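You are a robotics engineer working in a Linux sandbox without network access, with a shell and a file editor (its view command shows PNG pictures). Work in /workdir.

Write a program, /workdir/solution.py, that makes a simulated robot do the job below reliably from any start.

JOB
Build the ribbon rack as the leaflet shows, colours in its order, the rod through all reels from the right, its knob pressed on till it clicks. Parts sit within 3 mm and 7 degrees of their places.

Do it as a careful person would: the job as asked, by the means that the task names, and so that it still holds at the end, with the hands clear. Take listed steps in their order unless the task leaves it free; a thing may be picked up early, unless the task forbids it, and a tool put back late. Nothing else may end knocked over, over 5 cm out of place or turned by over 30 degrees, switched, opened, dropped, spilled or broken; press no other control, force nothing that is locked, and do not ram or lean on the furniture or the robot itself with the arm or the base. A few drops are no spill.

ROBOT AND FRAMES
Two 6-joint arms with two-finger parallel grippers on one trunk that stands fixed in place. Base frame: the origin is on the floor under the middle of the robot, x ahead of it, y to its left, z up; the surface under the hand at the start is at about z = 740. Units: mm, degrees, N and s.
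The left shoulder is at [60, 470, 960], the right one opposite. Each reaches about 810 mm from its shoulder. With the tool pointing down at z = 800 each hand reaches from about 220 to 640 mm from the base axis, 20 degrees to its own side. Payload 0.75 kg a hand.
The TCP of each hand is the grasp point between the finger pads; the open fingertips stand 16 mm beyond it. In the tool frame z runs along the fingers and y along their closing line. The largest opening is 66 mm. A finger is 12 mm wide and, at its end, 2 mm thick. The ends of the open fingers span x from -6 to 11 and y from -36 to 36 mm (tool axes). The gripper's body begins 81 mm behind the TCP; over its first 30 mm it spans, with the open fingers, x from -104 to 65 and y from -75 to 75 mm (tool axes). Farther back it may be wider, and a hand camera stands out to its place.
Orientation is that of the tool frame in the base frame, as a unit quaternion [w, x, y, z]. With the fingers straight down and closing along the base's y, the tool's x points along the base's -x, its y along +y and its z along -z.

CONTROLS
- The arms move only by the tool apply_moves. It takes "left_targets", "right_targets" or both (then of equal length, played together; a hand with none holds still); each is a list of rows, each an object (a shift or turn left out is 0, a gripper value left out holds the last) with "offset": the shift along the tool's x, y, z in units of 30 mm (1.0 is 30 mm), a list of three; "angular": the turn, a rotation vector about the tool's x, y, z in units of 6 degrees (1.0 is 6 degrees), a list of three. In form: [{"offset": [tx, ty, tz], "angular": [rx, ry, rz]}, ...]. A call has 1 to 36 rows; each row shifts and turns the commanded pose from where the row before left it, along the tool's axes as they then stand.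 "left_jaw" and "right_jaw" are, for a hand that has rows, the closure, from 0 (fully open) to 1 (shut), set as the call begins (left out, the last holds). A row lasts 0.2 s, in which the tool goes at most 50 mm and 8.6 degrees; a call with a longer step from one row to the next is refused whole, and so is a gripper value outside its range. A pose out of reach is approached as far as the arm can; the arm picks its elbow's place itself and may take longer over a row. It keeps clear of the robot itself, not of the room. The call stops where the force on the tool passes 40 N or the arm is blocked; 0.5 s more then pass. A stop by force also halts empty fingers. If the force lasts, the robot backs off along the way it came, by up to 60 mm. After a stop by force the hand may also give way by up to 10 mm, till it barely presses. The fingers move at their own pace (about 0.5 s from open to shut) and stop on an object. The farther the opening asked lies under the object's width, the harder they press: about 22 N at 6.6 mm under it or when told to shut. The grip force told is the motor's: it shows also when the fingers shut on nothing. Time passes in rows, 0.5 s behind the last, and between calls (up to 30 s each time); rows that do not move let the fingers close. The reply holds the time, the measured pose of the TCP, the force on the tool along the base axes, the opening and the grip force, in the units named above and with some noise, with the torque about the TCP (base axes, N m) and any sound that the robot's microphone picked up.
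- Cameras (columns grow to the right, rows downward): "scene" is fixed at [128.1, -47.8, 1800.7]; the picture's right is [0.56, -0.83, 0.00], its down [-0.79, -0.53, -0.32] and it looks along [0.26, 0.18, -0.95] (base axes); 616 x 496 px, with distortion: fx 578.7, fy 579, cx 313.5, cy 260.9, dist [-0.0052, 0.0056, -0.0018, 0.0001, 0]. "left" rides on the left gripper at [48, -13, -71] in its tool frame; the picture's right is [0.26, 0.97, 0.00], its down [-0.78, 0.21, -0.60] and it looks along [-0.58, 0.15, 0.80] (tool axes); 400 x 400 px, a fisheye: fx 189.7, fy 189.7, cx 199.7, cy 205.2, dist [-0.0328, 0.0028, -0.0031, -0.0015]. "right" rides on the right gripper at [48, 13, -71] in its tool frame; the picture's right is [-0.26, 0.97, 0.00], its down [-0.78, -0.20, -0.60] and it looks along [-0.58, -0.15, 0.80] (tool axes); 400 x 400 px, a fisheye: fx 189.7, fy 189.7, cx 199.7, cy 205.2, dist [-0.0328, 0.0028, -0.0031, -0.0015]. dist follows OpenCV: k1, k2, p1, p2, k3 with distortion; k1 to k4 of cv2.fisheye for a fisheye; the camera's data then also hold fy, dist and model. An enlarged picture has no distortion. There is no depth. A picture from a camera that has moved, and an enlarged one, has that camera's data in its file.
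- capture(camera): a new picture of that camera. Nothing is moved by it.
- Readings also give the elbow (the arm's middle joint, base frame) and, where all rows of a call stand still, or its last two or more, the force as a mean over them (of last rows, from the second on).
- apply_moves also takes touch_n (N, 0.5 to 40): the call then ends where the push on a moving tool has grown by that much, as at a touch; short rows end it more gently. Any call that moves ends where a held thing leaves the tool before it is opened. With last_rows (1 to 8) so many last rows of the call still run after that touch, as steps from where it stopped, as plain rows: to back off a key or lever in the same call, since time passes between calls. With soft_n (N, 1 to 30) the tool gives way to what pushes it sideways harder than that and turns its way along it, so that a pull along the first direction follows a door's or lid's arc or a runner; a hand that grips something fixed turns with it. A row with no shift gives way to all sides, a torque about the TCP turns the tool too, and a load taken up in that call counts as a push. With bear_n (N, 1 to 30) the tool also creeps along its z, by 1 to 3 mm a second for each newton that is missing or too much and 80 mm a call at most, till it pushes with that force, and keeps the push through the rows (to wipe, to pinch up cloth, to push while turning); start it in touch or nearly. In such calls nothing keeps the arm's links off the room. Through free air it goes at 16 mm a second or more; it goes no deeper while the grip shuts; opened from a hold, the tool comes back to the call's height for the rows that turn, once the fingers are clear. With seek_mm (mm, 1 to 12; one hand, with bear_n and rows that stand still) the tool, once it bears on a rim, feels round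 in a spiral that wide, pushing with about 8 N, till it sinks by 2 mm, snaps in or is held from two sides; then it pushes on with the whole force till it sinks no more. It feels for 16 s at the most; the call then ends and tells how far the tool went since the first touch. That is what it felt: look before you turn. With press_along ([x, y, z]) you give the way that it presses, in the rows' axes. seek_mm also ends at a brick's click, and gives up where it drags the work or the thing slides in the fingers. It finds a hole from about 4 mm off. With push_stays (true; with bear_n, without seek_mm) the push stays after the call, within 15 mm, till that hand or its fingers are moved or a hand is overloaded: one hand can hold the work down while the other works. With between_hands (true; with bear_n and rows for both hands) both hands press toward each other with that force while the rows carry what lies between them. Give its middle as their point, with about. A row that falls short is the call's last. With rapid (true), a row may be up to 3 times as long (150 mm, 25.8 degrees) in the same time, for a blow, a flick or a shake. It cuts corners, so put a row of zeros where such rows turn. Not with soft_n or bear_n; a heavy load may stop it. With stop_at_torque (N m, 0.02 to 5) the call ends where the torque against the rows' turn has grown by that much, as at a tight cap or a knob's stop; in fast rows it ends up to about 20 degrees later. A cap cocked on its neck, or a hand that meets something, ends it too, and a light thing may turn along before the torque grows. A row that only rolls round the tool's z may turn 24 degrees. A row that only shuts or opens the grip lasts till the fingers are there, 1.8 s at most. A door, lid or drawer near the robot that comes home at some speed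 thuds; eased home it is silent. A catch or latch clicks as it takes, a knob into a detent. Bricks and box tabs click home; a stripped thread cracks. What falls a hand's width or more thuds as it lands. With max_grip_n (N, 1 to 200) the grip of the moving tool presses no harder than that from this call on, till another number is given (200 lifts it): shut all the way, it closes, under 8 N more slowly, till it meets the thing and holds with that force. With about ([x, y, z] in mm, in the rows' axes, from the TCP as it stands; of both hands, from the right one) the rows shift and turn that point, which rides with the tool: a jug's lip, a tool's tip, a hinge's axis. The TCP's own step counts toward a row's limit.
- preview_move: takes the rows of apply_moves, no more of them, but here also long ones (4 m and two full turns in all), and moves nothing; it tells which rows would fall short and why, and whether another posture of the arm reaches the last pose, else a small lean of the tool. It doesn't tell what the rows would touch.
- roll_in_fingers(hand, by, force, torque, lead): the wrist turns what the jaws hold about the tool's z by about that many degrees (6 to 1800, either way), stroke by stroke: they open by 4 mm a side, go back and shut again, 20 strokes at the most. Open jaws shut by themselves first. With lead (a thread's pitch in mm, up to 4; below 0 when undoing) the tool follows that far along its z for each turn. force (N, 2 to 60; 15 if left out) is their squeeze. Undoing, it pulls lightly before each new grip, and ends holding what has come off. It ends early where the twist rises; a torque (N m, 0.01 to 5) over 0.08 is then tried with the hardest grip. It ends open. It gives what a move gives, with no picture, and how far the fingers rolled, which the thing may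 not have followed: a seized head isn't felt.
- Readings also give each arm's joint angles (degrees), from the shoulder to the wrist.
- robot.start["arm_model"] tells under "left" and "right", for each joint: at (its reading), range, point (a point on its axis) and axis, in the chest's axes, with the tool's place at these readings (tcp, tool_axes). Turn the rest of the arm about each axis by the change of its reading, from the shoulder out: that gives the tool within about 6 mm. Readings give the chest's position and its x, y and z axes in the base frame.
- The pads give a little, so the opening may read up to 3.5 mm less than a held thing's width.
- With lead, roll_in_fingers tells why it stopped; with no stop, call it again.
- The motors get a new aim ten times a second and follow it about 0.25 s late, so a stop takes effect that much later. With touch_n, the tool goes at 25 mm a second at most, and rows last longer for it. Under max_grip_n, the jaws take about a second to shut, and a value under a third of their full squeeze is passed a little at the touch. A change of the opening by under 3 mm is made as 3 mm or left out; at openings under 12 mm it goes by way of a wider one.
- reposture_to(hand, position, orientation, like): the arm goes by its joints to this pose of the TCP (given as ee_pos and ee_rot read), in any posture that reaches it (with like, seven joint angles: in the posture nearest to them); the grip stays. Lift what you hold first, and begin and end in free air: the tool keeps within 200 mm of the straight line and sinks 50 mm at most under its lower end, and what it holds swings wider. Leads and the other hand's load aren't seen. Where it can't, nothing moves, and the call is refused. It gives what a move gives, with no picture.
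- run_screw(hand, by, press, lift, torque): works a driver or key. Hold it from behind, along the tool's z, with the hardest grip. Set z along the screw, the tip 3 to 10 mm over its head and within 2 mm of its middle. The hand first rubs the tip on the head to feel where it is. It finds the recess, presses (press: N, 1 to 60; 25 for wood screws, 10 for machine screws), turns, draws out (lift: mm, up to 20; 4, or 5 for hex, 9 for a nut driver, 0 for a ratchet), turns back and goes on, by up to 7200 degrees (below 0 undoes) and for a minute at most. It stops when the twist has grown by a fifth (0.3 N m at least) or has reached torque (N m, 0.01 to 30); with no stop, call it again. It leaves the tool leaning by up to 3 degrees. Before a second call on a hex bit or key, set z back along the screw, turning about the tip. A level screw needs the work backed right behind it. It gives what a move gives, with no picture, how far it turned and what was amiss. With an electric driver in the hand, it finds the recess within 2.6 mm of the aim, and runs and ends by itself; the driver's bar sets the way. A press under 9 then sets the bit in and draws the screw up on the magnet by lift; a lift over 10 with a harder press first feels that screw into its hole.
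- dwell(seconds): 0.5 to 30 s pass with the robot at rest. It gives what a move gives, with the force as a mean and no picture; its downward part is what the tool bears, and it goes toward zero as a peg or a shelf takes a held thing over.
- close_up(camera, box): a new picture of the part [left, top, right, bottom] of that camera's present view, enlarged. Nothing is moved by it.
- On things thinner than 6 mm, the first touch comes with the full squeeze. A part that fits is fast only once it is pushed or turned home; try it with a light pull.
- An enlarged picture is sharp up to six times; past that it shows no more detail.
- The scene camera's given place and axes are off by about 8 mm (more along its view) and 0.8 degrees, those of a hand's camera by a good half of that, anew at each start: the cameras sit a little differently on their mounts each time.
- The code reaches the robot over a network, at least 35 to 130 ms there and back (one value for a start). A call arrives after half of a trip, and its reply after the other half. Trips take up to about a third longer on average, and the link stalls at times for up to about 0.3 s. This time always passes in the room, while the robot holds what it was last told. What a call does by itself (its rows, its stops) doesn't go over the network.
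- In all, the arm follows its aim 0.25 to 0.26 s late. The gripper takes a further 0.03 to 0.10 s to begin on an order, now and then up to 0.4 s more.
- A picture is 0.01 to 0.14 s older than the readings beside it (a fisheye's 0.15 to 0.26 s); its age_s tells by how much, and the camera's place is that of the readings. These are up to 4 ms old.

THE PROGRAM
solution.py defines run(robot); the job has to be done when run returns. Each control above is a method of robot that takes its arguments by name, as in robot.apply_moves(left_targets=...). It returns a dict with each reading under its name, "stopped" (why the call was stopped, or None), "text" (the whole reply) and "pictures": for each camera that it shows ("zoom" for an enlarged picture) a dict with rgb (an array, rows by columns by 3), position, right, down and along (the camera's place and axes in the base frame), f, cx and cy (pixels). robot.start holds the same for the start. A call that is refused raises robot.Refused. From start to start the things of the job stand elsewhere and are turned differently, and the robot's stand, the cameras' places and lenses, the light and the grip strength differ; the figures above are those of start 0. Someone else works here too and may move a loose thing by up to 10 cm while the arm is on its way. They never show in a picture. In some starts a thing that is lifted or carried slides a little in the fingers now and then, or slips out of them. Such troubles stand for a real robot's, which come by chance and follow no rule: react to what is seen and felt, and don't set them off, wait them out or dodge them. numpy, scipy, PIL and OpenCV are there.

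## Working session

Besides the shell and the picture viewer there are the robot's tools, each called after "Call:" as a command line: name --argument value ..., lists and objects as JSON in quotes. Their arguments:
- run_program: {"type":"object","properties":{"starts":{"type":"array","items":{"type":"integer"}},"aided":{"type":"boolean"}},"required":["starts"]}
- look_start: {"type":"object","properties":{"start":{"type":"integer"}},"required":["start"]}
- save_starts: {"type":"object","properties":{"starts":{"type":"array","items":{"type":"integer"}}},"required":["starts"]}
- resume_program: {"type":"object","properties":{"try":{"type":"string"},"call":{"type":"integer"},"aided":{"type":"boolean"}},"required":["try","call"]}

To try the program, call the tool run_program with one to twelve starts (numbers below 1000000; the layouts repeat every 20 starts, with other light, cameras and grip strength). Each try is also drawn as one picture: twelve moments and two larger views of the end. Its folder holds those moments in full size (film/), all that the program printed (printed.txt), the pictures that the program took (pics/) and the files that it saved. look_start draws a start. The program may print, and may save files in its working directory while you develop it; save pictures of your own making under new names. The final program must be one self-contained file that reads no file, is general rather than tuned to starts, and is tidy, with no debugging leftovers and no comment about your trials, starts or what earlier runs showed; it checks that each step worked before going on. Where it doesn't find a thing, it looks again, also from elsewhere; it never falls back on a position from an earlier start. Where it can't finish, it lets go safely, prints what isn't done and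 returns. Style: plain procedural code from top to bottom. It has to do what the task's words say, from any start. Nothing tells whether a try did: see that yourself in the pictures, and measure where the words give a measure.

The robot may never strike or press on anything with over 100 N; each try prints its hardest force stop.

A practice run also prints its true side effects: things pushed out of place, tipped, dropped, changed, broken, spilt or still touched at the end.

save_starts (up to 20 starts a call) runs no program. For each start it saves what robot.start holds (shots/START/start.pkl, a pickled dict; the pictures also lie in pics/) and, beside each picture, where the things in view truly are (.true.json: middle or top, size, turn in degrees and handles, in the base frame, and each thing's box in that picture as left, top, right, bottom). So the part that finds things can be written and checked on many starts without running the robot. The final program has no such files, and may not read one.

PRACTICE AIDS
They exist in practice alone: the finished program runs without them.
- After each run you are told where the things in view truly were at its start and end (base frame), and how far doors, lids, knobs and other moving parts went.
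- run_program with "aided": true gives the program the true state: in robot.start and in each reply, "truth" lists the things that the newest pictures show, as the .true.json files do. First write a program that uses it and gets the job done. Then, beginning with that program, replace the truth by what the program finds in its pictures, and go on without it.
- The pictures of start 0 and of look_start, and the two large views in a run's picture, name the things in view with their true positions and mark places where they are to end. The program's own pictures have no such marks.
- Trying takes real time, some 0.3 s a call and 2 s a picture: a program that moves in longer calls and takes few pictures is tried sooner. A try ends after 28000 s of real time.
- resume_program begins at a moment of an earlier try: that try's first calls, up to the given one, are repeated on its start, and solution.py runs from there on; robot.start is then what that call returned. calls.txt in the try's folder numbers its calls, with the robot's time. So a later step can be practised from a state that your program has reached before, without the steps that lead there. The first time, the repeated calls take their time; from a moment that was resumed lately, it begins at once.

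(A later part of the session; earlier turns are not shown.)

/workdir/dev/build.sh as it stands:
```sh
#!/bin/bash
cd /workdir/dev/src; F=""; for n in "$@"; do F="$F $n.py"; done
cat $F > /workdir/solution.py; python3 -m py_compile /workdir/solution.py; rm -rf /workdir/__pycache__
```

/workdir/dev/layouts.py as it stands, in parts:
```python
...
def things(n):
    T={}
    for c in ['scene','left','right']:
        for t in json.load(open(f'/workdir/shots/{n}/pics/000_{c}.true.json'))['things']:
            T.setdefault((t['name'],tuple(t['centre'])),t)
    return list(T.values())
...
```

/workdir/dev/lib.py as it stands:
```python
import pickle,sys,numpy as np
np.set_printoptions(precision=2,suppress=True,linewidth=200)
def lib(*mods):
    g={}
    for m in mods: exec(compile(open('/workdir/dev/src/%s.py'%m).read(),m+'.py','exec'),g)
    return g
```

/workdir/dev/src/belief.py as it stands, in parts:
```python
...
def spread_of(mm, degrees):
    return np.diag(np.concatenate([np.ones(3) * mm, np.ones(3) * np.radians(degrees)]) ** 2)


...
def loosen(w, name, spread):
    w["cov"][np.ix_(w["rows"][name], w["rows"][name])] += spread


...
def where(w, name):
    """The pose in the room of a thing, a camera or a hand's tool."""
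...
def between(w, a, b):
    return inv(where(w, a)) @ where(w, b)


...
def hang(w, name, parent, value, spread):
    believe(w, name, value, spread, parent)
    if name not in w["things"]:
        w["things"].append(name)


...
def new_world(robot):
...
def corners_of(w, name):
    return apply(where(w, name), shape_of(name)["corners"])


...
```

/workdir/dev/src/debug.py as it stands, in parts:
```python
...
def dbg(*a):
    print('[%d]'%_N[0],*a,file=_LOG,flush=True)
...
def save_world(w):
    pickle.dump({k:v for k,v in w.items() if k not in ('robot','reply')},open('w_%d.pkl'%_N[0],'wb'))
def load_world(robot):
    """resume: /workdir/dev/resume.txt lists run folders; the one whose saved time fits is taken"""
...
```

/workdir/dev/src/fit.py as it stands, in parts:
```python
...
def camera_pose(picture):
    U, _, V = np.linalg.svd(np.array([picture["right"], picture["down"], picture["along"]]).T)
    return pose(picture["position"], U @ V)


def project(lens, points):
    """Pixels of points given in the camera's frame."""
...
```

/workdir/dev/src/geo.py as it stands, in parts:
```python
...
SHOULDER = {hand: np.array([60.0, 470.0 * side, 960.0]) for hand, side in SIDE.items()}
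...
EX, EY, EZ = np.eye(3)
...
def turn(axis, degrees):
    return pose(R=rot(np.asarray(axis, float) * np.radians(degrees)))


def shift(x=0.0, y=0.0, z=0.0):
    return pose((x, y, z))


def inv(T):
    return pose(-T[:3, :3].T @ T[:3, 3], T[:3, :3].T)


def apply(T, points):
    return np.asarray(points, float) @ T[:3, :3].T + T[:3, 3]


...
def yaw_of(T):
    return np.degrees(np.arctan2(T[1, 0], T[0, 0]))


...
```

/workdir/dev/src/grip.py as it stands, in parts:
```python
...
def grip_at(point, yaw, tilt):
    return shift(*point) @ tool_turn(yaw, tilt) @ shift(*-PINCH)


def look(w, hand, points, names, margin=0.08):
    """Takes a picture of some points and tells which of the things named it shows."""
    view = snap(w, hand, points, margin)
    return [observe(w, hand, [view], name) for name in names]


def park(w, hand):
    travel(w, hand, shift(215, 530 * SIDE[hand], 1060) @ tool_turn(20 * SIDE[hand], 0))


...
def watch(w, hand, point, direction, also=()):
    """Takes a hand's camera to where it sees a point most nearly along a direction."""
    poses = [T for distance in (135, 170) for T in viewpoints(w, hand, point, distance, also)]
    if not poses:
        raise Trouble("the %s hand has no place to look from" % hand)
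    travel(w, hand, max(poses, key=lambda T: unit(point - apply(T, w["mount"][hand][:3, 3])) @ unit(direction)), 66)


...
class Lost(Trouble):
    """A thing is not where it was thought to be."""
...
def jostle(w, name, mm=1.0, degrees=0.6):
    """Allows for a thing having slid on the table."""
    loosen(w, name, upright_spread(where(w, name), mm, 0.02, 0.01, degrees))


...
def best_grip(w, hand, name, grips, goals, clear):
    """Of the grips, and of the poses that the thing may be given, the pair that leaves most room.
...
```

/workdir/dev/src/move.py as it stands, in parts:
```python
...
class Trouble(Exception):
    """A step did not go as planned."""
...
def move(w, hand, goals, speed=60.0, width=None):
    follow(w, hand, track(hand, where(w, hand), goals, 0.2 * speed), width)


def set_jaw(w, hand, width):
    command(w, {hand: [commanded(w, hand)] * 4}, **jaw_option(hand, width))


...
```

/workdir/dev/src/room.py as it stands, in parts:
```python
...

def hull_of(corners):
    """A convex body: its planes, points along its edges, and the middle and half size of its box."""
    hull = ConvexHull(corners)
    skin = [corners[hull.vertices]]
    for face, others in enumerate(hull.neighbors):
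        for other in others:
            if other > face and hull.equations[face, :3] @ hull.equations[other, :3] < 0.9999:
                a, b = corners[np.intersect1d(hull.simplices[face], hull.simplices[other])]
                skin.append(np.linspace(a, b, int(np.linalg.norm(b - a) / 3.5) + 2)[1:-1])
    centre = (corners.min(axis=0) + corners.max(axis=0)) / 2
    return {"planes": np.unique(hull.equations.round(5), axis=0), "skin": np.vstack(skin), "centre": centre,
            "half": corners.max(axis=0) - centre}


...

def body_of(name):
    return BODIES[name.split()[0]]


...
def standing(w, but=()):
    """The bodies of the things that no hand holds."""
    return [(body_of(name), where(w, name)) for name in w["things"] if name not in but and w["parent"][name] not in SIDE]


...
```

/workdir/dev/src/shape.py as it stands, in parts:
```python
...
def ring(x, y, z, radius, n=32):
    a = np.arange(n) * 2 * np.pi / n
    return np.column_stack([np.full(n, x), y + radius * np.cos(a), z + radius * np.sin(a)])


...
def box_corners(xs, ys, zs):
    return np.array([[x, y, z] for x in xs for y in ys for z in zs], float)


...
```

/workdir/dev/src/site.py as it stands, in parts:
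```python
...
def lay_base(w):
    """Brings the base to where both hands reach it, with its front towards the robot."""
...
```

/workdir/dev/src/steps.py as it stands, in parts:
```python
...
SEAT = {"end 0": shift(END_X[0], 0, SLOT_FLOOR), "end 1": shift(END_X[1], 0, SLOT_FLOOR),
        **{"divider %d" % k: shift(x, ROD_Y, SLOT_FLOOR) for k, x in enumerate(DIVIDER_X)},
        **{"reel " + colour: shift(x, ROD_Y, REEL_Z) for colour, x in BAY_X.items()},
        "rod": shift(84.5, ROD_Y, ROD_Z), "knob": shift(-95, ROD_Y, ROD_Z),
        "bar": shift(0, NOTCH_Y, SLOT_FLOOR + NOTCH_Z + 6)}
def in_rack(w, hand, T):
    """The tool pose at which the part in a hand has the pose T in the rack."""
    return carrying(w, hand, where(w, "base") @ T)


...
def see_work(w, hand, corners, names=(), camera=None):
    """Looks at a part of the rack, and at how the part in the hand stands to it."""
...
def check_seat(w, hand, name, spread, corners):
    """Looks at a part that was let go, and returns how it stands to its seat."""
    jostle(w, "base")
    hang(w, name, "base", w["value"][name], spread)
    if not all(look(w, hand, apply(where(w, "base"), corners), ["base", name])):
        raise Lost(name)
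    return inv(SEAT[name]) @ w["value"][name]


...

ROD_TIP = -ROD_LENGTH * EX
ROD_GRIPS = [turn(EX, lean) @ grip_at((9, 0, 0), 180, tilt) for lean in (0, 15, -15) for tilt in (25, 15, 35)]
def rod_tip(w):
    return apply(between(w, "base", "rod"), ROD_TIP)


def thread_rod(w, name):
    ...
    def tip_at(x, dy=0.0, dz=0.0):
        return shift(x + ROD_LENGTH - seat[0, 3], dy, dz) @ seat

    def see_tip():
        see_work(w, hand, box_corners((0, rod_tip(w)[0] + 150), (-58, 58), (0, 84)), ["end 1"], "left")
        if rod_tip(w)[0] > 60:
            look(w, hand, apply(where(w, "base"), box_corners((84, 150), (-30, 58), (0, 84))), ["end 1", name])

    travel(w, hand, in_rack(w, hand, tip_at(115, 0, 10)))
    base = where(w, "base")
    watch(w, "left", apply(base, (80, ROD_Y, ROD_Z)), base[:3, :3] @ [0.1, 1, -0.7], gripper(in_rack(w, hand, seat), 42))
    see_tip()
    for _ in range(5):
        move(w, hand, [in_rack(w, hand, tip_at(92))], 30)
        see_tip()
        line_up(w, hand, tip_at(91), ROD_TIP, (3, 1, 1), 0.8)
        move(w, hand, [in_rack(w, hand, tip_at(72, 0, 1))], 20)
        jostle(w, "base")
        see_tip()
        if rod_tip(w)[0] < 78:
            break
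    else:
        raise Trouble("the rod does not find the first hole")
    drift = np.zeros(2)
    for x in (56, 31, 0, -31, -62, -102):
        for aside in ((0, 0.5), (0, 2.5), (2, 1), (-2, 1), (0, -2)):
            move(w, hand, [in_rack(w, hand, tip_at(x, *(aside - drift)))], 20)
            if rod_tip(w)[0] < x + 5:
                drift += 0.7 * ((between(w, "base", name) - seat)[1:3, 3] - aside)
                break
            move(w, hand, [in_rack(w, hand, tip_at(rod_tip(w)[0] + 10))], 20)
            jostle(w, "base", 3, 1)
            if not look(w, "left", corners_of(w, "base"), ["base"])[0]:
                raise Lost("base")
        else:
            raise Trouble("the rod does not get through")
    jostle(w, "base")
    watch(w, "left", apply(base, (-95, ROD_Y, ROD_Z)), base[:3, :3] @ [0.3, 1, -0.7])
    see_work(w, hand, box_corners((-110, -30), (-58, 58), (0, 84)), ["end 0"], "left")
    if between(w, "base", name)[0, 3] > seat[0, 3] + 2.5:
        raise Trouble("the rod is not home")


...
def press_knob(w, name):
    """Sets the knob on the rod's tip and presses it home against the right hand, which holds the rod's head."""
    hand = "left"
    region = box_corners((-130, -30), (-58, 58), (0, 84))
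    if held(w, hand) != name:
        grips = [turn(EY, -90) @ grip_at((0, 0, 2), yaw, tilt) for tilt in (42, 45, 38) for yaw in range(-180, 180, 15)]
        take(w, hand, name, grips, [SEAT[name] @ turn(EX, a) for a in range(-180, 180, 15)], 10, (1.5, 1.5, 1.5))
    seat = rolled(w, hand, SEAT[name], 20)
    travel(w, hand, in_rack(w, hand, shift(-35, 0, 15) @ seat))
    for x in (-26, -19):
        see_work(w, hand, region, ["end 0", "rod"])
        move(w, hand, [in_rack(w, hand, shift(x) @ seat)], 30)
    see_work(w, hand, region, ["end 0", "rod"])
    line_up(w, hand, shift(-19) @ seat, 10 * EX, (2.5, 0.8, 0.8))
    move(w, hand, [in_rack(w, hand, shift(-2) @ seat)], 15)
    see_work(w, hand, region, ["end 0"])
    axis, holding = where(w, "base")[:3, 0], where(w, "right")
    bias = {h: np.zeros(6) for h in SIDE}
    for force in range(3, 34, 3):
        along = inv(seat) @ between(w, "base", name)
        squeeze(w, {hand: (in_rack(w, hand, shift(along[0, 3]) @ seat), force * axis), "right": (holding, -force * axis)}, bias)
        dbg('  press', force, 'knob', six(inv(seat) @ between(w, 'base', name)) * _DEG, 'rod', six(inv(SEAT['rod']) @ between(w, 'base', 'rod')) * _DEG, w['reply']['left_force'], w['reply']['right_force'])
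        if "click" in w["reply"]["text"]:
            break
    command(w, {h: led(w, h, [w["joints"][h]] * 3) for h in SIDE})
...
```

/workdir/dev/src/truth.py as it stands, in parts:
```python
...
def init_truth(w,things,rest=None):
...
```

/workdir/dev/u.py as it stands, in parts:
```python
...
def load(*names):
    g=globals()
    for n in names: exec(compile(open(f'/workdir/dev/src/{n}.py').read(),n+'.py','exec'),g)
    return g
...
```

View /workdir/dev/v.png

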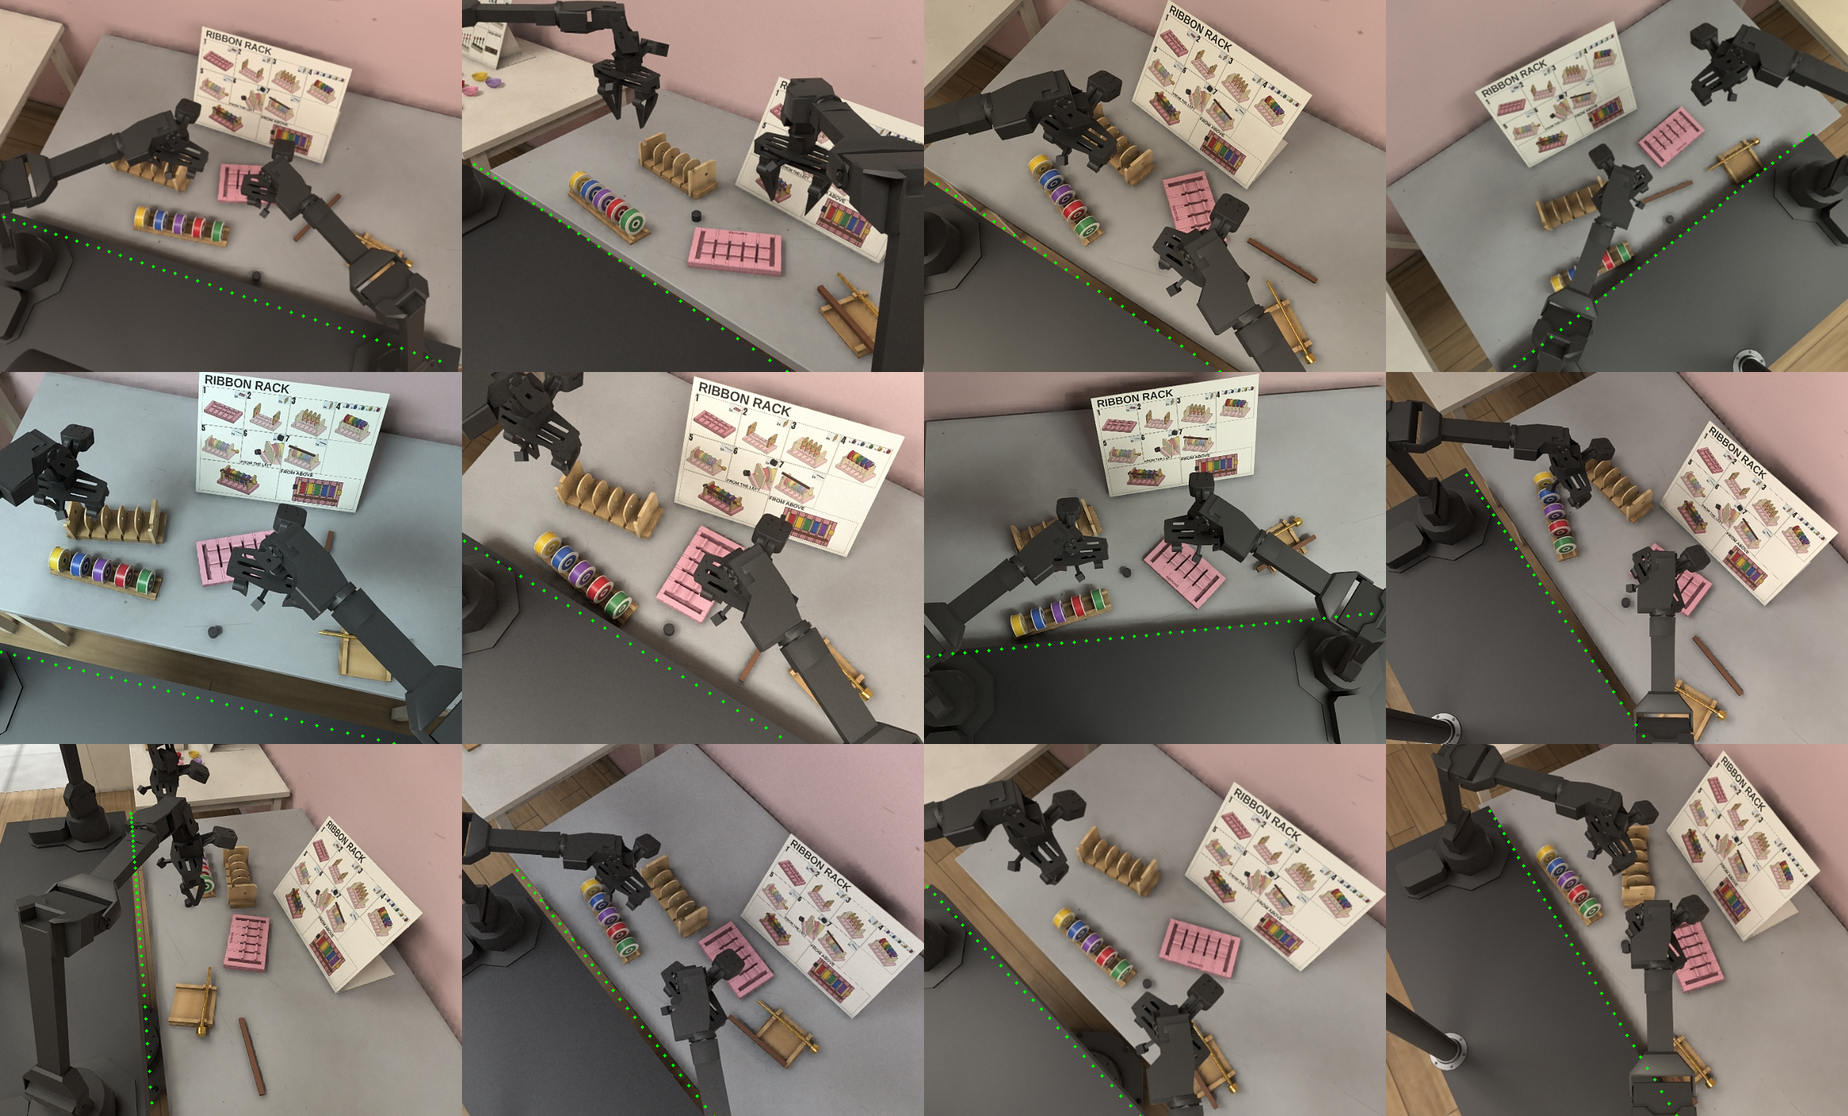

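```bash
cd /workdir/dev; cat > t_leaf.py <<'E'
from lib import *
from scipy.optimize import least_squares
g=lib('geo','shape','parts','fit'); globals().update(g)
D={8:((0,0),[(202,27),(352,69),(323,161),(194,129)]),10:((924,0),[(1174,1),(1312,92),(1249,189),(1132,97)]),13:((462,372),[(694,376),(905,435),(849,557),(675,503)]),15:((1386,372),[(1712,421),(1838,536),(1767,605),(1661,499)]),18:((924,744),[(1234,782),(1385,896),(1301,971),(1186,876)]),11:((1386,0),[(1473,93),(1613,22),(1637,108),(1524,167)]),16:((0,744),[(329,816),(422,913),(336,992),(273,888)])}
P={n:pickle.load(open(f'/workdir/shots/{n}/start.pkl','rb'))['pictures']['scene'] for n in D}
def res(v):
    W,d,h=v[:3]; r=[]
    for k,(n,(o,us)) in enumerate(D.items()):
        x,y,a=v[3+3*k:6+3*k]; T=shift(x,y,740)@turn(EZ,a)
        c=apply(T,[(-W/2,d,h),(W/2,d,h),(W/2,0,0),(-W/2,0,0)])
        r.append((project(P[n],apply(inv(camera_pose(P[n])),c))-(np.array(us)-o)/.75).ravel())
    return np.concatenate(r)
s=least_squares(res,[420,130,260]+[620,50,-90]*len(D)); print(s.x[:3],s.x[3:].reshape(-1,3),np.abs(s.fun).max())
E
python3 t_leaf.py; sed -n 1,200p ../runs/015_start8/log.txt | cut -c1-200 | tail -50
```

```text
[425.02 155.34 250.93] [[ 646.68    6.    -89.  ]
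 [ 653.46  158.08 -100.2 ]
 [ 567.59   49.62  -77.66]
 [ 626.6    35.37  -84.54]
 [ 709.69  -50.14  -88.9 ]
 [ 626.44  -37.87  -97.6 ]
 [ 636.82  -69.81  -83.87]] 5.278810349961589
[33]   WORK rod [218.89  -9.01   6.34  -0.08  -2.81  -2.05]
[34]   match right end 1 n 86 m 0.61 odd 7.8 chg [ 1.81  6.44 -0.38 -0.03  0.35 -1.21] sd [0.9  0.27 0.16 0.26 0.31 0.33] 0.3s
[34]   match right rod n 123 m 0.53 odd 2.0 chg [-0.47 -0.4  -0.43 -0.    0.41  0.34] sd [0.52 0.11 0.24 0.67 0.27 0.12] 0.1s
[35]   move right at [ 367.6 -255.2  803. ] miss [1.81 1.19 0.44] [ 0.05 -0.4   0.2 ] F [-2.1, -1.8, 0.7] w 22.5
[36]   match left base n 178 m 0.64 odd 24.5 chg [ 1.21 -0.95  0.05  0.21  0.05  0.03] sd [0.15 0.29 0.38 0.25 0.2  0.15] 0.0s
[36]   match left rod n 188 m 0.66 odd 4.8 chg [ 1.68 -0.13 -1.12 -0.03 -0.36 -0.34] sd [0.71 0.53 0.49 0.86 0.42 0.45] 0.2s
[36]   match left end 1 n 220 m 0.66 odd 5.8 chg [ 0.68 -0.2   0.14  0.01 -0.06  0.02] sd [0.27 0.49 0.38 0.2  0.19 0.16] 0.0s
[36]   WORK rod [194.31  -1.02  -1.42  -0.43  -0.57  -0.51]
[37]   match right end 1 n 77 m 0.59 odd 0.9 chg [ 0.23  0.54 -0.07  0.06  0.14 -0.06] sd [0.75 0.23 0.13 0.22 0.26 0.26] 0.3s
[37]   match right rod n 133 m 0.56 odd 6.1 chg [-0.8  -0.03  0.12  0.   -0.61 -0.14] sd [0.52 0.1  0.24 0.79 0.25 0.1 ] 0.1s
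[39]   settle right True 2 from [-3.42 -0.45  4.1 ] [0.44 0.96 0.64] to [0.89 0.15 0.55] [-0.08  0.1  -0.17]
[40]   move right at [ 374.9 -242.2  801.3] miss [0.54 7.48 3.23] [ 0.66  0.14 -0.3 ] F [-4.0, -6.9, 1.3] w 22.5
[41]   match left base n 164 m 0.67 odd 0.1 chg [-0.13 -0.12 -0.    0.05 -0.04 -0.08] sd [0.15 0.28 0.37 0.23 0.19 0.16] 0.3s
[41]   match left rod n 176 m 0.70 odd 3.0 chg [ 1.07 -0.06 -0.37 -0.01  0.41 -0.6 ] sd [0.73 0.54 0.51 0.95 0.45 0.47] 0.0s
[41]   match left end 1 n 221 m 0.22 odd 5.0 chg [-0.47  0.38  0.21 -0.07 -0.13  0.25] sd [0.29 0.5  0.38 0.21 0.19 0.22] 0.0s
[41]   WORK rod [179.91   2.21  -2.67   0.31  -0.16  -0.21]
[42]   match right end 1 n 77 m 0.52 odd 3.6 chg [-0.59  0.43  0.84  0.3   0.11  0.01] sd [0.76 0.22 0.13 0.21 0.26 0.34] 0.2s
[42]   match right rod n 136 m 0.60 odd 16.4 chg [ 1.04  0.11 -0.93 -0.01  0.4   0.87] sd [0.49 0.11 0.26 0.9  0.25 0.1 ] 0.0s
[43]   move right at [ 368.2 -251.3  803.9] miss [ 1.33 -0.48  0.5 ] [ 0.04 -0.27  0.08] F [2.3, 0.6, -2.3] w 22.5
[44]   match left base n 156 m 0.63 odd 0.3 chg [-0.04 -0.03 -0.15  0.04  0.01  0.01] sd [0.15 0.26 0.34 0.22 0.18 0.14] 0.0s
[44]   match left rod n 185 m 0.68 odd 2.1 chg [ 0.14  0.7  -0.32  0.01 -0.55 -0.43] sd [0.75 0.51 0.47 1.03 0.44 0.47] 0.2s
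[44]   match left end 1 n 219 m 0.66 odd 7.5 chg [-0.16 -0.26 -0.32  0.05 -0.35 -0.02] sd [0.25 0.45 0.35 0.18 0.17 0.16] 0.0s
[44]   WORK rod [191.63  -0.83  -0.69  -0.22  -0.62  -0.47]
[45]   match right end 1 n 80 m 0.58 odd 2.8 chg [ 0.42  0.3  -0.72 -0.07  0.05 -0.01] sd [0.72 0.21 0.12 0.2  0.24 0.27] 0.2s
[45]   match right rod n 132 m 0.55 odd 4.6 chg [-0.07  0.01 -0.04  0.    0.24  0.67] sd [0.48 0.11 0.24 1.   0.25 0.11] 0.0s
[48]   settle right True 3 from [-1.11  1.68  1.09] [ 0.15  0.29 -0.08] to [0.   0.47 0.24] [-0.14  0.37 -0.33]
[49]   move right at [ 376.  -237.9  802.9] miss [-0.43  5.16  2.67] [ 0.41 -0.22  0.31] F [-1.0, -1.7, 0.1] w 22.5
[50]   match left base n 156 m 0.68 odd 0.4 chg [ 0.12 -0.06 -0.25 -0.06 -0.06 -0.09] sd [0.15 0.27 0.34 0.21 0.18 0.16] 0.2s
[50]   match left rod n 164 m 0.68 odd 9.7 chg [ 2.32 -0.86 -0.55 -0.04 -0.49 -0.54] sd [0.75 0.56 0.52 1.11 0.45 0.48] 0.0s
[50]   match left end 1 n 221 m 0.23 odd 2.7 chg [-0.41  0.09 -0.03  0.05 -0.09  0.1 ] sd [0.27 0.47 0.36 0.19 0.17 0.21] 0.0s
[50]   WORK rod [178.44   1.64  -2.26  -0.09  -0.9   -0.75]
[51]   match right end 1 n 72 m 0.56 odd 1.4 chg [-0.41 -0.21  0.43  0.19  0.09  0.07] sd [0.76 0.22 0.14 0.2  0.25 0.33] 0.2s
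[51]   match right rod n 128 m 0.58 odd 8.1 chg [-0.4  -0.23  0.77 -0.01  0.94  0.97] sd [0.48 0.11 0.25 1.08 0.27 0.12] 0.0s
[52]   move right at [ 381.9 -217.7  803.2] miss [-0.54  1.33  1.53] [ 0.12 -0.2   0.19] F [-2.9, -0.9, 0.6] w 22.4
[53]   move right at [ 389.1 -194.6  804.4] miss [-0.48  2.17  1.35] [ 0.19 -0.12  0.29] F [-1.3, -1.9, 0.9] w 22.4
[54]   move right at [ 398.1 -165.7  804.7] miss [0.01 2.67 1.27] [ 0.1  -0.14  0.57] F [-2.4, -2.3, 0.5] w 22.4
[55]   move right at [ 408.8 -136.5  804. ] miss [-0.73  2.88  2.05] [ 0.14 -0.2   0.5 ] F [-1.5, -1.3, -0.4] w 22.4
[56]   move right at [ 419.  -107.8  805. ] miss [-1.55  3.77  1.55] [ 0.18 -0.44  0.41] F [-2.8, -2.7, 0.8] w 22.4
[57]   move right at [432.5 -70.6 804.1] miss [-3.21  4.8   2.34] [ 0.44 -0.2   0.29] F [-3.4, -5.1, -0.1] w 22.2
[58]   travel left at [454.  170.2 905.6] miss [ 2.17 -0.08 -0.05] [0.1  0.43 0.42] room 34 w 66.0 15.9s
[59]   match left base n 256 m 0.73 odd 2.9 chg [-1.08 -0.2   0.85 -0.4  -0.18  0.01] sd [0.29 0.17 0.27 0.16 0.12 0.08] 0.3s
[59]   match left rod n 28 m 0.53 odd 2.1 chg [-1.98  0.51 -0.19  0.01 -0.59 -0.21] sd [1.08 1.54 1.28 1.21 0.65 0.54] 0.0s
[59]   match left end 0 n 248 m 0.64 odd 43.5 chg [ 0.14 -0.17 -0.94 -0.61 -3.38 -0.38] sd [0.36 0.35 0.32 0.17 0.24 0.16] 0.0s
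[59]   WORK rod [-0.72  2.7  -0.53  0.16 -0.87 -0.31]
[59] STEP knob
[60]   jaw left None 66.0 0.0
[62]   travel left at [218.8 -85.9 827.5] miss [  0.16  -1.1  -20.23] [0.13 0.12 0.14] room 29 w 43.9 21.6s
[63]   match left knob n 120 m 0.06 odd 3.5 chg [ 0.43 -3.26 -3.31  0.05  0.05 -0.04] sd [0.74 0.11 0.56 1.07 0.32 0.31] 0.2s
[64]   move left at [218.9 -80.4 828.8] miss [-0.38 -5.84 -1.24] [-2.12  0.11 -0.04] F [-0.3, -1.3, -1.5] w 43.9
[64] TROUBLE Lost('knob')
```

```bash
cd /workdir/dev/src; python3 - <<'E'
import re
s=open('room.py').read()
s=s.replace('''def hull_of(corners):''','''def hull_of(corners, step=3.5):''').replace("/ 3.5) + 2)","/ step) + 2)")
s=s.replace('''

def body_of(name):''','''ROBOT = [(hull_of(box_corners((0, 182), (-620, 620), (700, 836)), 10), np.eye(4))] + [
    (hull_of(np.vstack([ring(x, 0, 0, 85, 8) for x in (-20, 130)]), 10), shift(*at) @ turn(EY, 90)) for at in SHOULDER.values()]


def body_of(name):''')
s=s.replace('''    """The bodies of the things that no hand holds."""
    return [(body_of''','''    """The bodies of the robot's platform and of the things that no hand holds."""
    return ROBOT + [(body_of''')
open('room.py','w').write(s)
s=open('steps.py').read()
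s=s.replace("for tilt in (42, 45, 38) for yaw","for tilt in (42, 38, 34) for yaw")
open('steps.py','w').write(s)
E
cd ..; cat > t_knob.py <<'E'
from lib import *
from layouts import things
import time
g=lib('geo','shape','parts','fit','belief','room','move','grip','site','steps','truth'); globals().update(g)
class R: pass
for n in range(20):
    r=R(); r.start=pickle.load(open(f'/workdir/shots/{n}/start.pkl','rb')); w=new_world(r); init_truth(w,things(n))
    msg=[]
    def set_aside(w,name,swept): msg.append('aside '+name); w['value'][name]=shift(0,2000)@w['value'][name]
    def slide_base(w,h,grip,poses): w['value']['base']=poses[-1]; msg.append(h)
    g.update(set_aside=set_aside,slide_base=slide_base,ready=lambda *a:True)
    try: lay_base(w)
    except Trouble as e: msg.append(str(e))
    site=where(w,'base')
    for name in list(SEAT)[:12]: hang(w,name,'base',SEAT[name],spread_of(.5,.5))
    t=time.time()
    grips = [turn(EY, -90) @ grip_at((0, 0, 2), yaw, tilt) for tilt in (42, 38, 34) for yaw in range(-180, 180, 15)]
    sc,grip,goal=best_grip(w,'left','knob',grips,[site@SEAT['knob'] @ turn(EX, a) for a in range(-180, 180, 15)],10)
    k=[i for i,G in enumerate(grips) if G is grip]
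    grips = [grip_at((0, 0, 2.5), yaw, tilt) for tilt in (15, 25, 5, 35) for yaw in (0, 180)]
    sb=best_grip(w,'right','bar',grips,[site@SEAT['bar'],site@SEAT['bar']@turn(EZ,180)],9)[0]
    print(n,site[:2,3],round(yaw_of(site)),msg,'knob',where(w,'knob')[:2,3],round(sc,1),k,'bar',round(sb,1),'%.1fs'%(time.time()-t))
E
python3 t_knob.py
```

```text
0 [432.  51.] -105 ['aside knob', 'left'] knob [ 291. 2123.] -1030.4 [17] bar 20.6 0.0s
1 [340. -20.] -105 ['right'] knob [306. 129.] 22.4 [1] bar 18.4 0.1s
2 [390. -10.] -105 ['left'] knob [355. 243.] 22.4 [12] bar 22.6 0.0s
3 [460.  30.] -110 ['left'] knob [259. 106.] 22.4 [0] bar 20.5 0.0s
4 [470.  30.] -105 ['right'] knob [370.   9.] 22.4 [11] bar 18.8 0.1s
5 [416. -18.] -110 ['right'] knob [303. 102.] 22.2 [3] bar 17.5 0.0s
6 [360.  20.] -95 ['aside knob', 'right'] knob [ 299. 1997.] -906.7 [17] bar 22.7 0.0s
7 [310. -50.] -105 ['aside knob', 'right'] knob [ 267. 1992.] -897.5 [17] bar 22.6 0.0s
8 [450.  20.] -110 ['left'] knob [224. -87.] 22.1 [3] bar 20.6 0.0s
9 [390. -20.] -110 ['right'] knob [459. 107.] 21.9 [5] bar 17.5 0.1s
10 [460.  30.] -105 ['right'] knob [326.  23.] 22.4 [11] bar 20.6 0.1s
11 [308. -81.] -135 ['aside knob', 'aside bar', 'right', 'no hand can bring the base within reach'] knob [ 236. 1905.] -807.2 [18] bar -1724.3 0.0s
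12 [460.  30.] -105 ['left'] knob [313.  29.] 22.2 [2] bar 20.6 0.0s
13 [370.  90.] -90 ['aside knob', 'left'] knob [ 240. 2107.] -1008.0 [18] bar 20.6 0.0s
14 [390. -20.] -110 ['aside knob', 'right'] knob [ 359. 2031.] -950.0 [17] bar 17.5 0.0s
15 [460.  30.] -105 ['left'] knob [342.  41.] 22.4 [11] bar 20.6 0.1s
16 [350.   0.] -95 ['right'] knob [346. 142.] 22.5 [10] bar 22.7 0.1s
17 [420.  40.] -105 ['left'] knob [307.  40.] 21.9 [5] bar 15.5 0.1s
18 [480.  30.] -110 ['aside knob', 'left'] knob [ 399. 2022.] -949.0 [17] bar 12.5 0.0s
19 [410. -10.] -110 ['right'] knob [314.  53.] 22.4 [12] bar 7.5 0.1s
```

```bash
cd /workdir/dev; sed -i 's/(-620, 620), (700, 836)/(-620, 620), (780, 836)/' src/room.py; python3 t_site.py
```

```text
0 [432.  51.] -105 room [49, 30] 4.7s ['aside knob', 'left x1 tilt 10 n26']
1 [340. -20.] -105 room [38, 29] 1.1s ['right x1 tilt 10 n18']
2 [390. -10.] -105 room [32, 42] 2.9s ['left x0 tilt 0 n44']
3 [460.  30.] -110 room [32, 30] 0.4s ['left x-2 tilt 20 n20']
4 [470.  30.] -105 room [23, 24] 0.5s ['right x2 tilt 20 n6']
5 [416. -18.] -110 room [19, 34] 4.3s ['right x0 tilt 0 n36']
6 [360.  20.] -95 room [47, 59] 11.5s ['aside knob', 'right x-0 tilt 0 n34']
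7 [310. -50.] -105 room [17, 18] 6.4s ['aside knob', 'right x0 tilt 0 n24']
8 [450.  20.] -110 room [30, 35] 0.4s ['left x-2 tilt 20 n7']
9 [390. -20.] -110 room [31, 29] 1.3s ['right x1 tilt 10 n26']
10 [460.  30.] -105 room [29, 30] 0.5s ['right x2 tilt 30 n6']
11 [290. -60.] -135 room [33, 10] 6.4s ['aside knob', 'aside bar', 'right x1 tilt 10 n27']
12 [460.  30.] -105 room [29, 30] 0.5s ['left x-2 tilt 20 n8']
13 [370.  90.] -90 room [72, 30] 0.7s ['aside knob', 'left x-1 tilt 10 n19']
14 [390. -20.] -110 room [31, 29] 1.8s ['aside knob', 'right x1 tilt 10 n12']
15 [460.  30.] -105 room [29, 30] 0.6s ['left x-1 tilt 10 n7']
16 [350.   0.] -95 room [31, 54] 0.5s ['right x1 tilt 10 n20']
17 [420.  40.] -105 room [52, 40] 0.5s ['left x-3 tilt 38 n10']
18 [480.  30.] -110 room [19, 17] 1.9s ['aside knob', 'left x-34 tilt 30 n10']
19 [410. -10.] -110 room [29, 31] 0.5s ['right x1 tilt 10 n7']
```

View /workdir/dev/v.png

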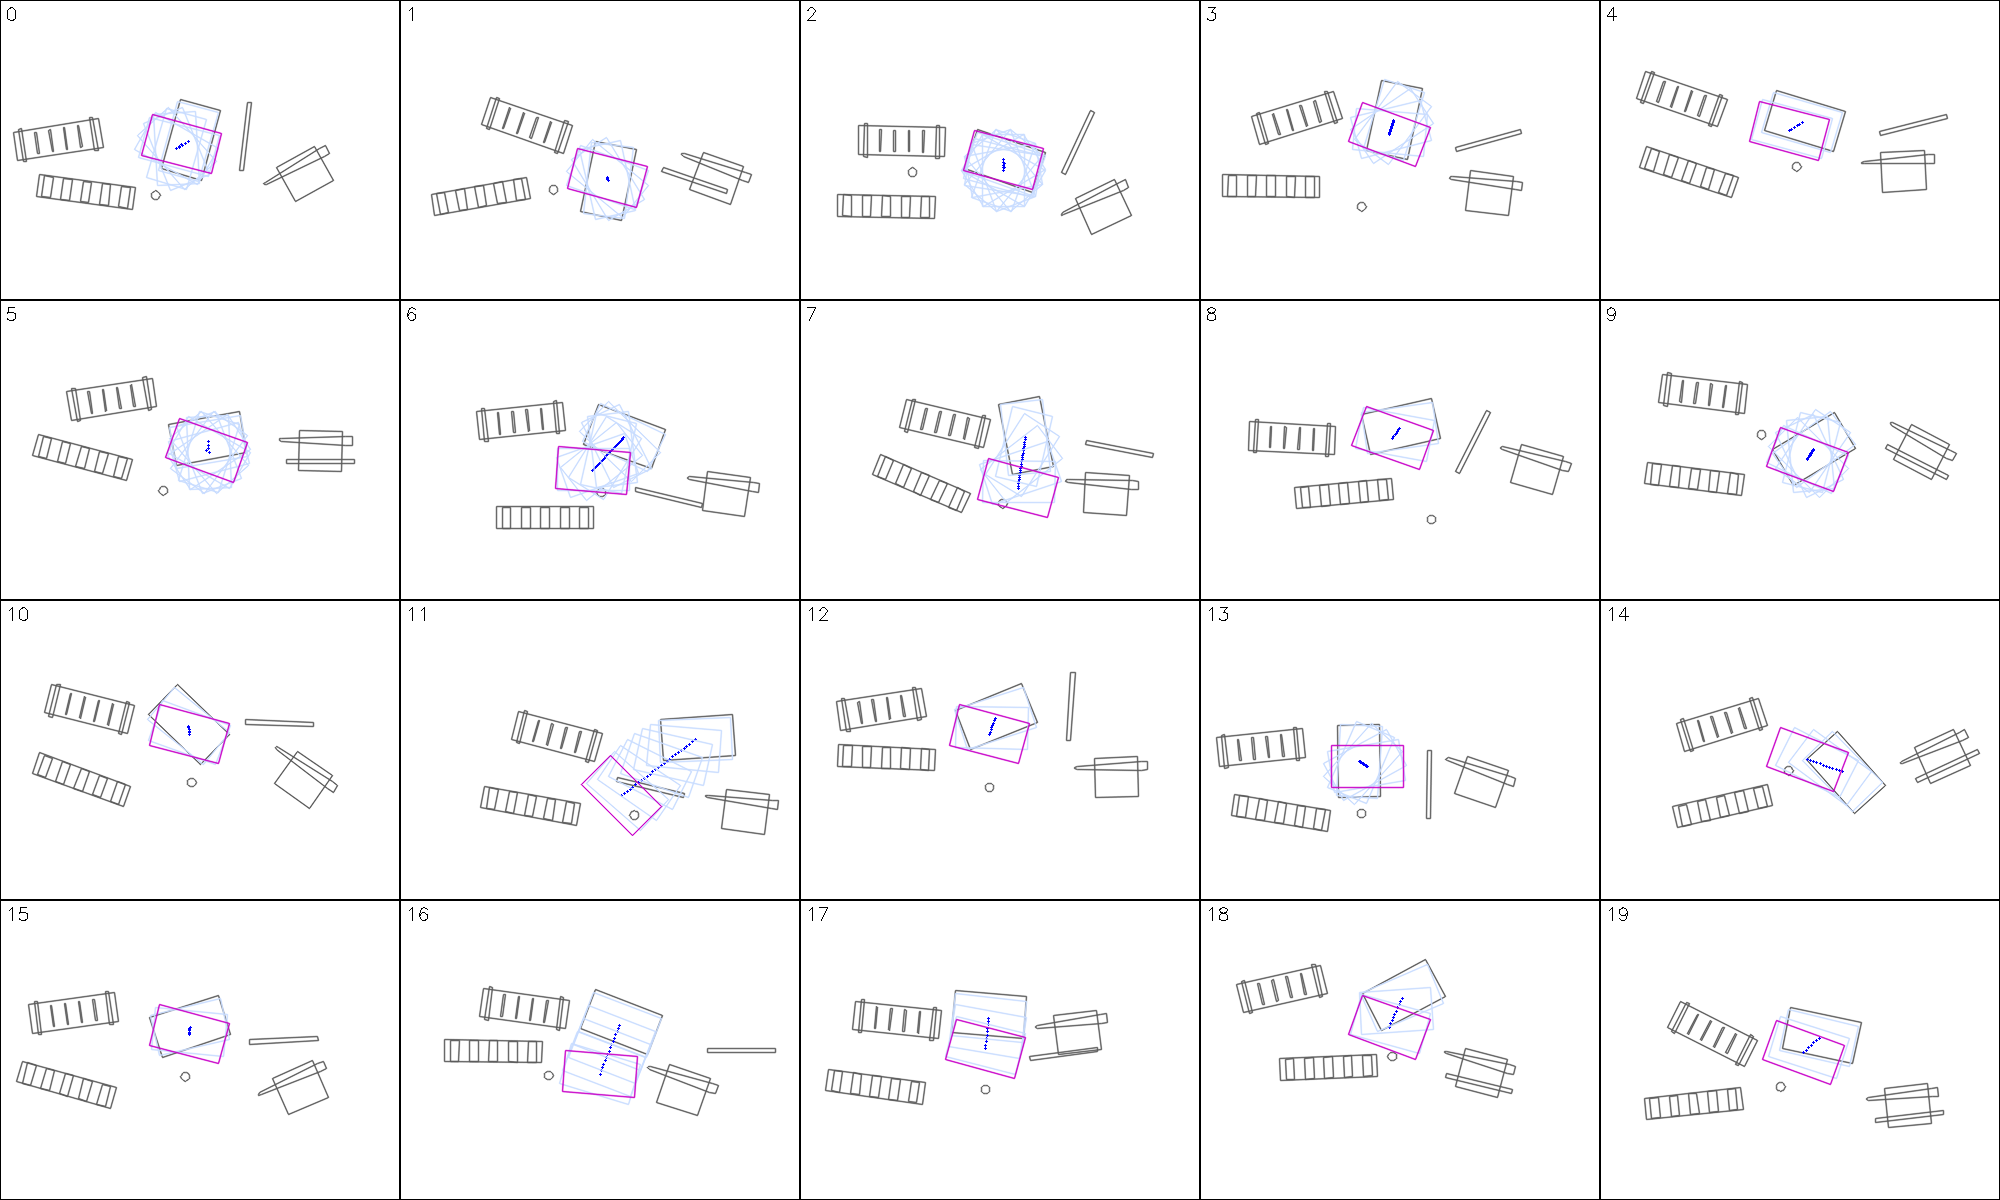

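```bash
cd /workdir; head -3 runs/015_start8/calls.txt; tail -7 runs/015_start8/calls.txt; cat > dev/src/x8.py <<'E'


def run(robot):
    w = load_world(robot)
    try:
        for name, step in (("rod", thread_rod), ("knob", press_knob), ("bar", lay_bar)):
            if name == 'rod' and w['parent']['rod'] in ('right','base') or w['parent'][name]=='base': continue
            dbg('STEP', name); set_jaw(w,'left',None); save_world(w)
            step(w, name)
        park(w, 'left'); park(w, 'right')
        print('all done')
    except Trouble as e:
        dbg('TROUBLE', repr(e)); print('TROUBLE', repr(e), _N[0])
E
echo "015_start8 60" > dev/resume.txt; dev/build.sh geo shape parts fit belief room move grip site truth steps x8 debug
```

```text
1 0.8 s reposture_to
2 1.5 s reposture_to
3 6.5 s apply_moves
304 452.7 s apply_moves
305 452.7 s close_up
306 454.4 s apply_moves
307 455.2 s reposture_to
308 461.6 s apply_moves
309 461.6 s close_up
310 462.8 s apply_moves
```

Call:
resume_program --try "015_start8" --call 306

```text
start 8: the program ran to its end; ended at 487 s after 17 calls; force stops 0; side effects: rack rod is still touched; rack knob is still touched; rack knob does not stay where it was left; picture: runs/016_start8/film.png
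truly, at the start (base frame, mm): ribbon rack base middle [482.0, -3.0, 752.0], turned -77.0 degrees; rack end middle [455.0, 400.0, 784.0], turned -93.0 degrees; rack divider middle [453.0, 360.0, 783.0], turned -93.0 degrees; rack divider middle [451.0, 320.0, 783.0], turned -93.0 degrees; rack divider middle [448.0, 280.0, 783.0], turned -93.0 degrees; rack divider middle [446.0, 240.0, 783.0], turned -93.0 degrees; rack end middle [444.0, 200.0, 784.0], turned -93.0 degrees; red satin reel middle [301.0, 101.0, 778.0], turned 96.0 degrees; yellow satin reel middle [286.0, 262.0, 778.0], turned 95.0 degrees; green satin reel middle [306.0, 47.0, 778.0], turned 96.0 degrees; blue satin reel middle [291.0, 208.0, 778.0], turned 95.0 degrees; purple satin reel middle [296.0, 155.0, 778.0], turned 95.0 degrees; reel rod middle [395.0, -376.0, 760.0], turned -16.0 degrees; guide bar middle [438.0, -203.0, 746.0], turned 153.0 degrees; rod knob middle [224.0, -87.0, 750.0], turned 75.0 degrees; reel cradle middle [296.0, 155.0, 747.0], turned -85.0 degrees
truly, at the end (base frame, mm): ribbon rack base middle [518.0, 147.0, 752.0], turned -83.0 degrees; rack end middle [508.0, 226.0, 786.0], turned -83.0 degrees; rack divider middle [534.0, 108.0, 789.0], turned -83.0 degrees; rack divider middle [530.0, 136.0, 784.0], turned -83.0 degrees; rack divider middle [526.0, 166.0, 785.0], turned -83.0 degrees; rack divider middle [522.0, 195.0, 785.0], turned -83.0 degrees; rack end middle [529.0, 76.0, 797.0], turned -83.0 degrees; red satin reel middle [521.0, 210.0, 789.0], turned -1.0 degrees; yellow satin reel middle [524.0, 180.0, 789.0], turned -87.0 degrees; green satin reel middle [528.0, 152.0, 789.0], turned -72.0 degrees; blue satin reel middle [531.0, 122.0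, 790.0], turned -35.0 degrees; purple satin reel middle [536.0, 93.0, 794.0], turned -48.0 degrees; reel rod middle [491.0, -7.0, 797.0], turned -70.0 degrees; guide bar middle [438.0, -203.0, 746.0], turned 153.0 degrees; rod knob middle [507.0, 134.0, 827.0], turned -22.0 degrees; leaflet middle [715.0, 28.0, 873.0], turned -94.0 degrees
TROUBLE Lost('base') 77
```

```bash
cd /workdir; cut -c1-220 runs/016_start8/log.txt; ls runs/016_start8
```

```text
[60] RESUMED 015_start8 60 23.62598499511175
[60] STEP knob
[61]   jaw left None 66.0 0.2
[63]   travel left at [229.5 -84.5 808.2] miss [-1.17 -0.05 -0.91] [-0.4  -0.26  0.06] room 24 w 43.9 9.8s
[64]   match left knob n 117 m 0.65 odd 3.0 chg [ 0.33  2.26 -1.2   0.01 -0.45  0.21] sd [0.14 0.09 0.14 1.08 0.17 0.17] 0.3s
[65]   move left at [227.3 -83.3 763. ] miss [-0.04  0.33 -0.68] [-0.02 -0.22  0.12] F [-3.0, 5.5, 1.3] w 43.9
[66]   match left knob n 104 m 0.59 odd 2.9 chg [ 0.31  0.92  0.08  0.02 -0.23 -0.18] sd [0.06 0.1  0.14 1.08 0.15 0.15] 0.4s
[72]   settle left True 6 from [ 1.18 -2.45  0.11] [-0.37  0.27  0.13] to [-0.53 -1.01 -0.37] [-0.03  0.05  0.1 ]
[73]   jaw left 0 22.5 32.5
[74]   move left at [227.4 -83.8 792.3] miss [-0.34  0.72  0.06] [-0.2  -0.18  0.01] F [3.6, -5.7, -2.4] w 22.5
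[76]   travel left at [506.9 152.2 831.9] miss [ -0.26   3.42 -20.17] [ 2.36 -0.04 -0.11] room 44 w 22.5 38.5s
[77]   match left base n 216 m 0.05 odd 1.7 chg [ 0.07 -1.59 -1.3  -0.22  0.29 -0.24] sd [0.63 0.29 0.83 0.38 0.25 0.2 ] 0.4s
[77] TROUBLE Lost('base')
calls.pkl
calls.txt
film
film.png
log.txt
ov_0064_l_0.jpg
ov_0066_l_1.jpg
ov_0077_l_2.jpg
pics
printed.txt
solution.py
w_61.pkl
```

View /workdir/runs/016_start8/film.png

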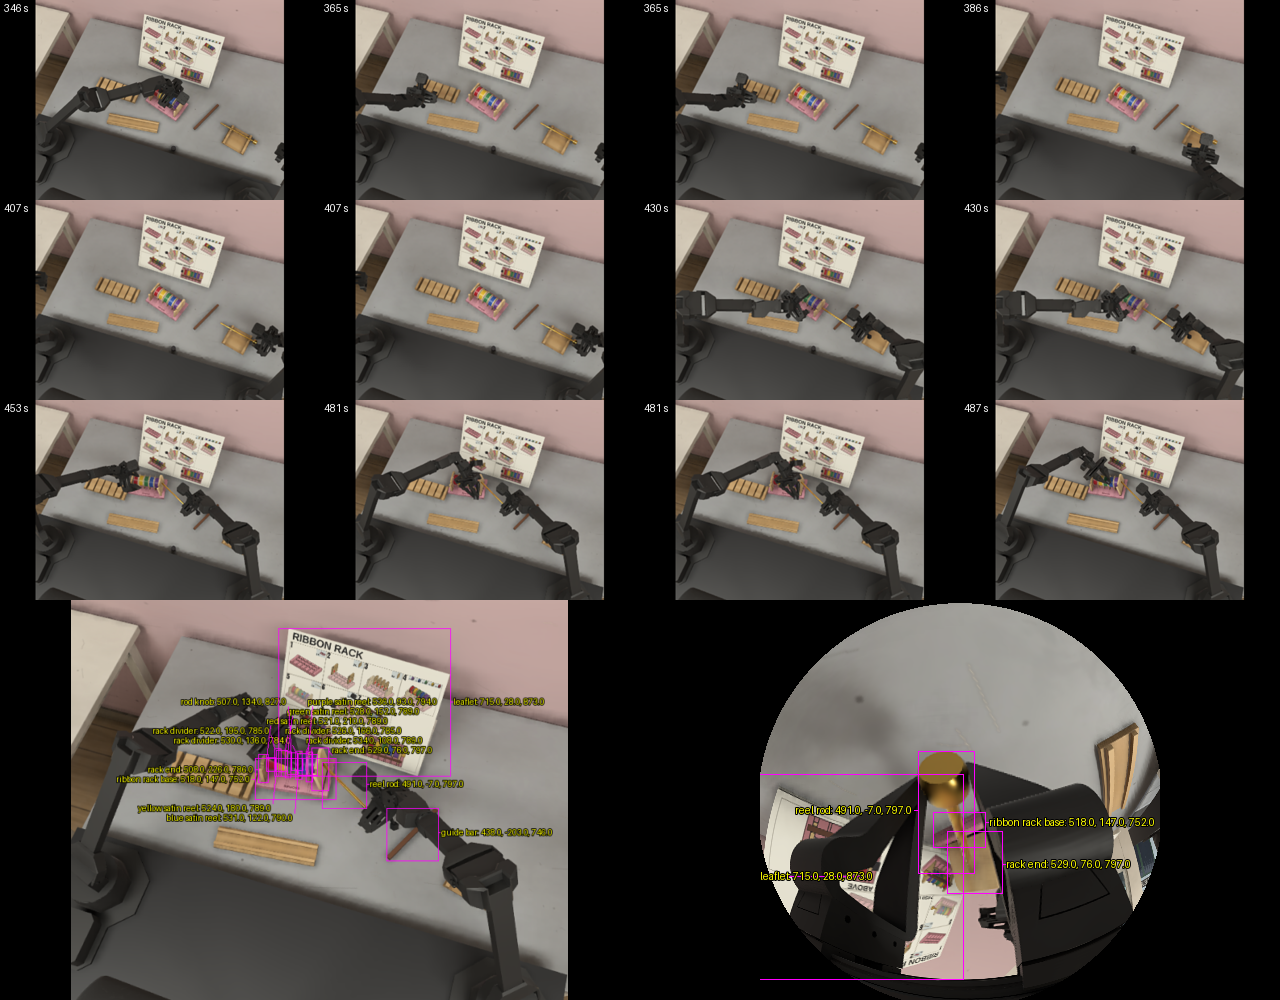

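```bash
cd /workdir/dev/src; python3 - <<'E'
s=open('steps.py').read()
old=s[s.index("            move(w, hand, [in_rack(w, hand, tip_at(x, *(aside - drift)))], 20)"):s.index("        else:\n            raise Trouble(\"the rod does not get through\")")]
new='''            move(w, hand, [in_rack(w, hand, tip_at(x, *(aside - drift)))], 20)
            jostle(w, "base", 3, 1)
            if not look(w, "left", corners_of(w, "base"), ["base"])[0]:
                raise Lost("base")
            if rod_tip(w)[0] < x + 6:
                drift += 0.7 * ((between(w, "base", name) - seat)[1:3, 3] - aside)
                break
            move(w, hand, [in_rack(w, hand, tip_at(rod_tip(w)[0] + 10))], 20)
'''
s=s.replace(old,new)
s=s.replace('''    def see_tip():
''','''    def see_tip():
        rattle(w)
''')
s=s.replace('''    jostle(w, "base")
    watch(w, "left", apply(base, (-95''','''    rattle(w)
    watch(w, "left", apply(base, (-95''')
s=s.replace('''        move(w, hand, [in_rack(w, hand, tip_at(72, 0, 1))], 20)
        jostle(w, "base")
''','''        move(w, hand, [in_rack(w, hand, tip_at(72, 0, 1))], 20)
''')
s=s.replace('''ROD_TIP = -ROD''','''def rattle(w):
    """Allows for the rack having been touched: the ends lean in their slots, and the base slides."""
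    jostle(w, "base")
    for name in ("end 0", "end 1"):
        loosen(w, name, spread_of([0.2, 0.2, 0.1], [0.05, 2, 0.1]))


ROD_TIP = -ROD''')
s=s.replace('''    see_work(w, hand, region, ["end 0"])
    axis, holding''','''    rattle(w)
    see_work(w, hand, region, ["end 0"])
    axis, holding''')
s=s.replace('''    jostle(w, "base", 3, 1)
    see_work(w, hand, region, ["end 0"])''','''    jostle(w, "base", 3, 1)
    rattle(w)
    see_work(w, hand, region, ["end 0"])''')
open('steps.py','w').write(s)
E
../build.sh geo shape parts fit belief room move grip site truth steps x7 debug
```

```text
(no output)
```

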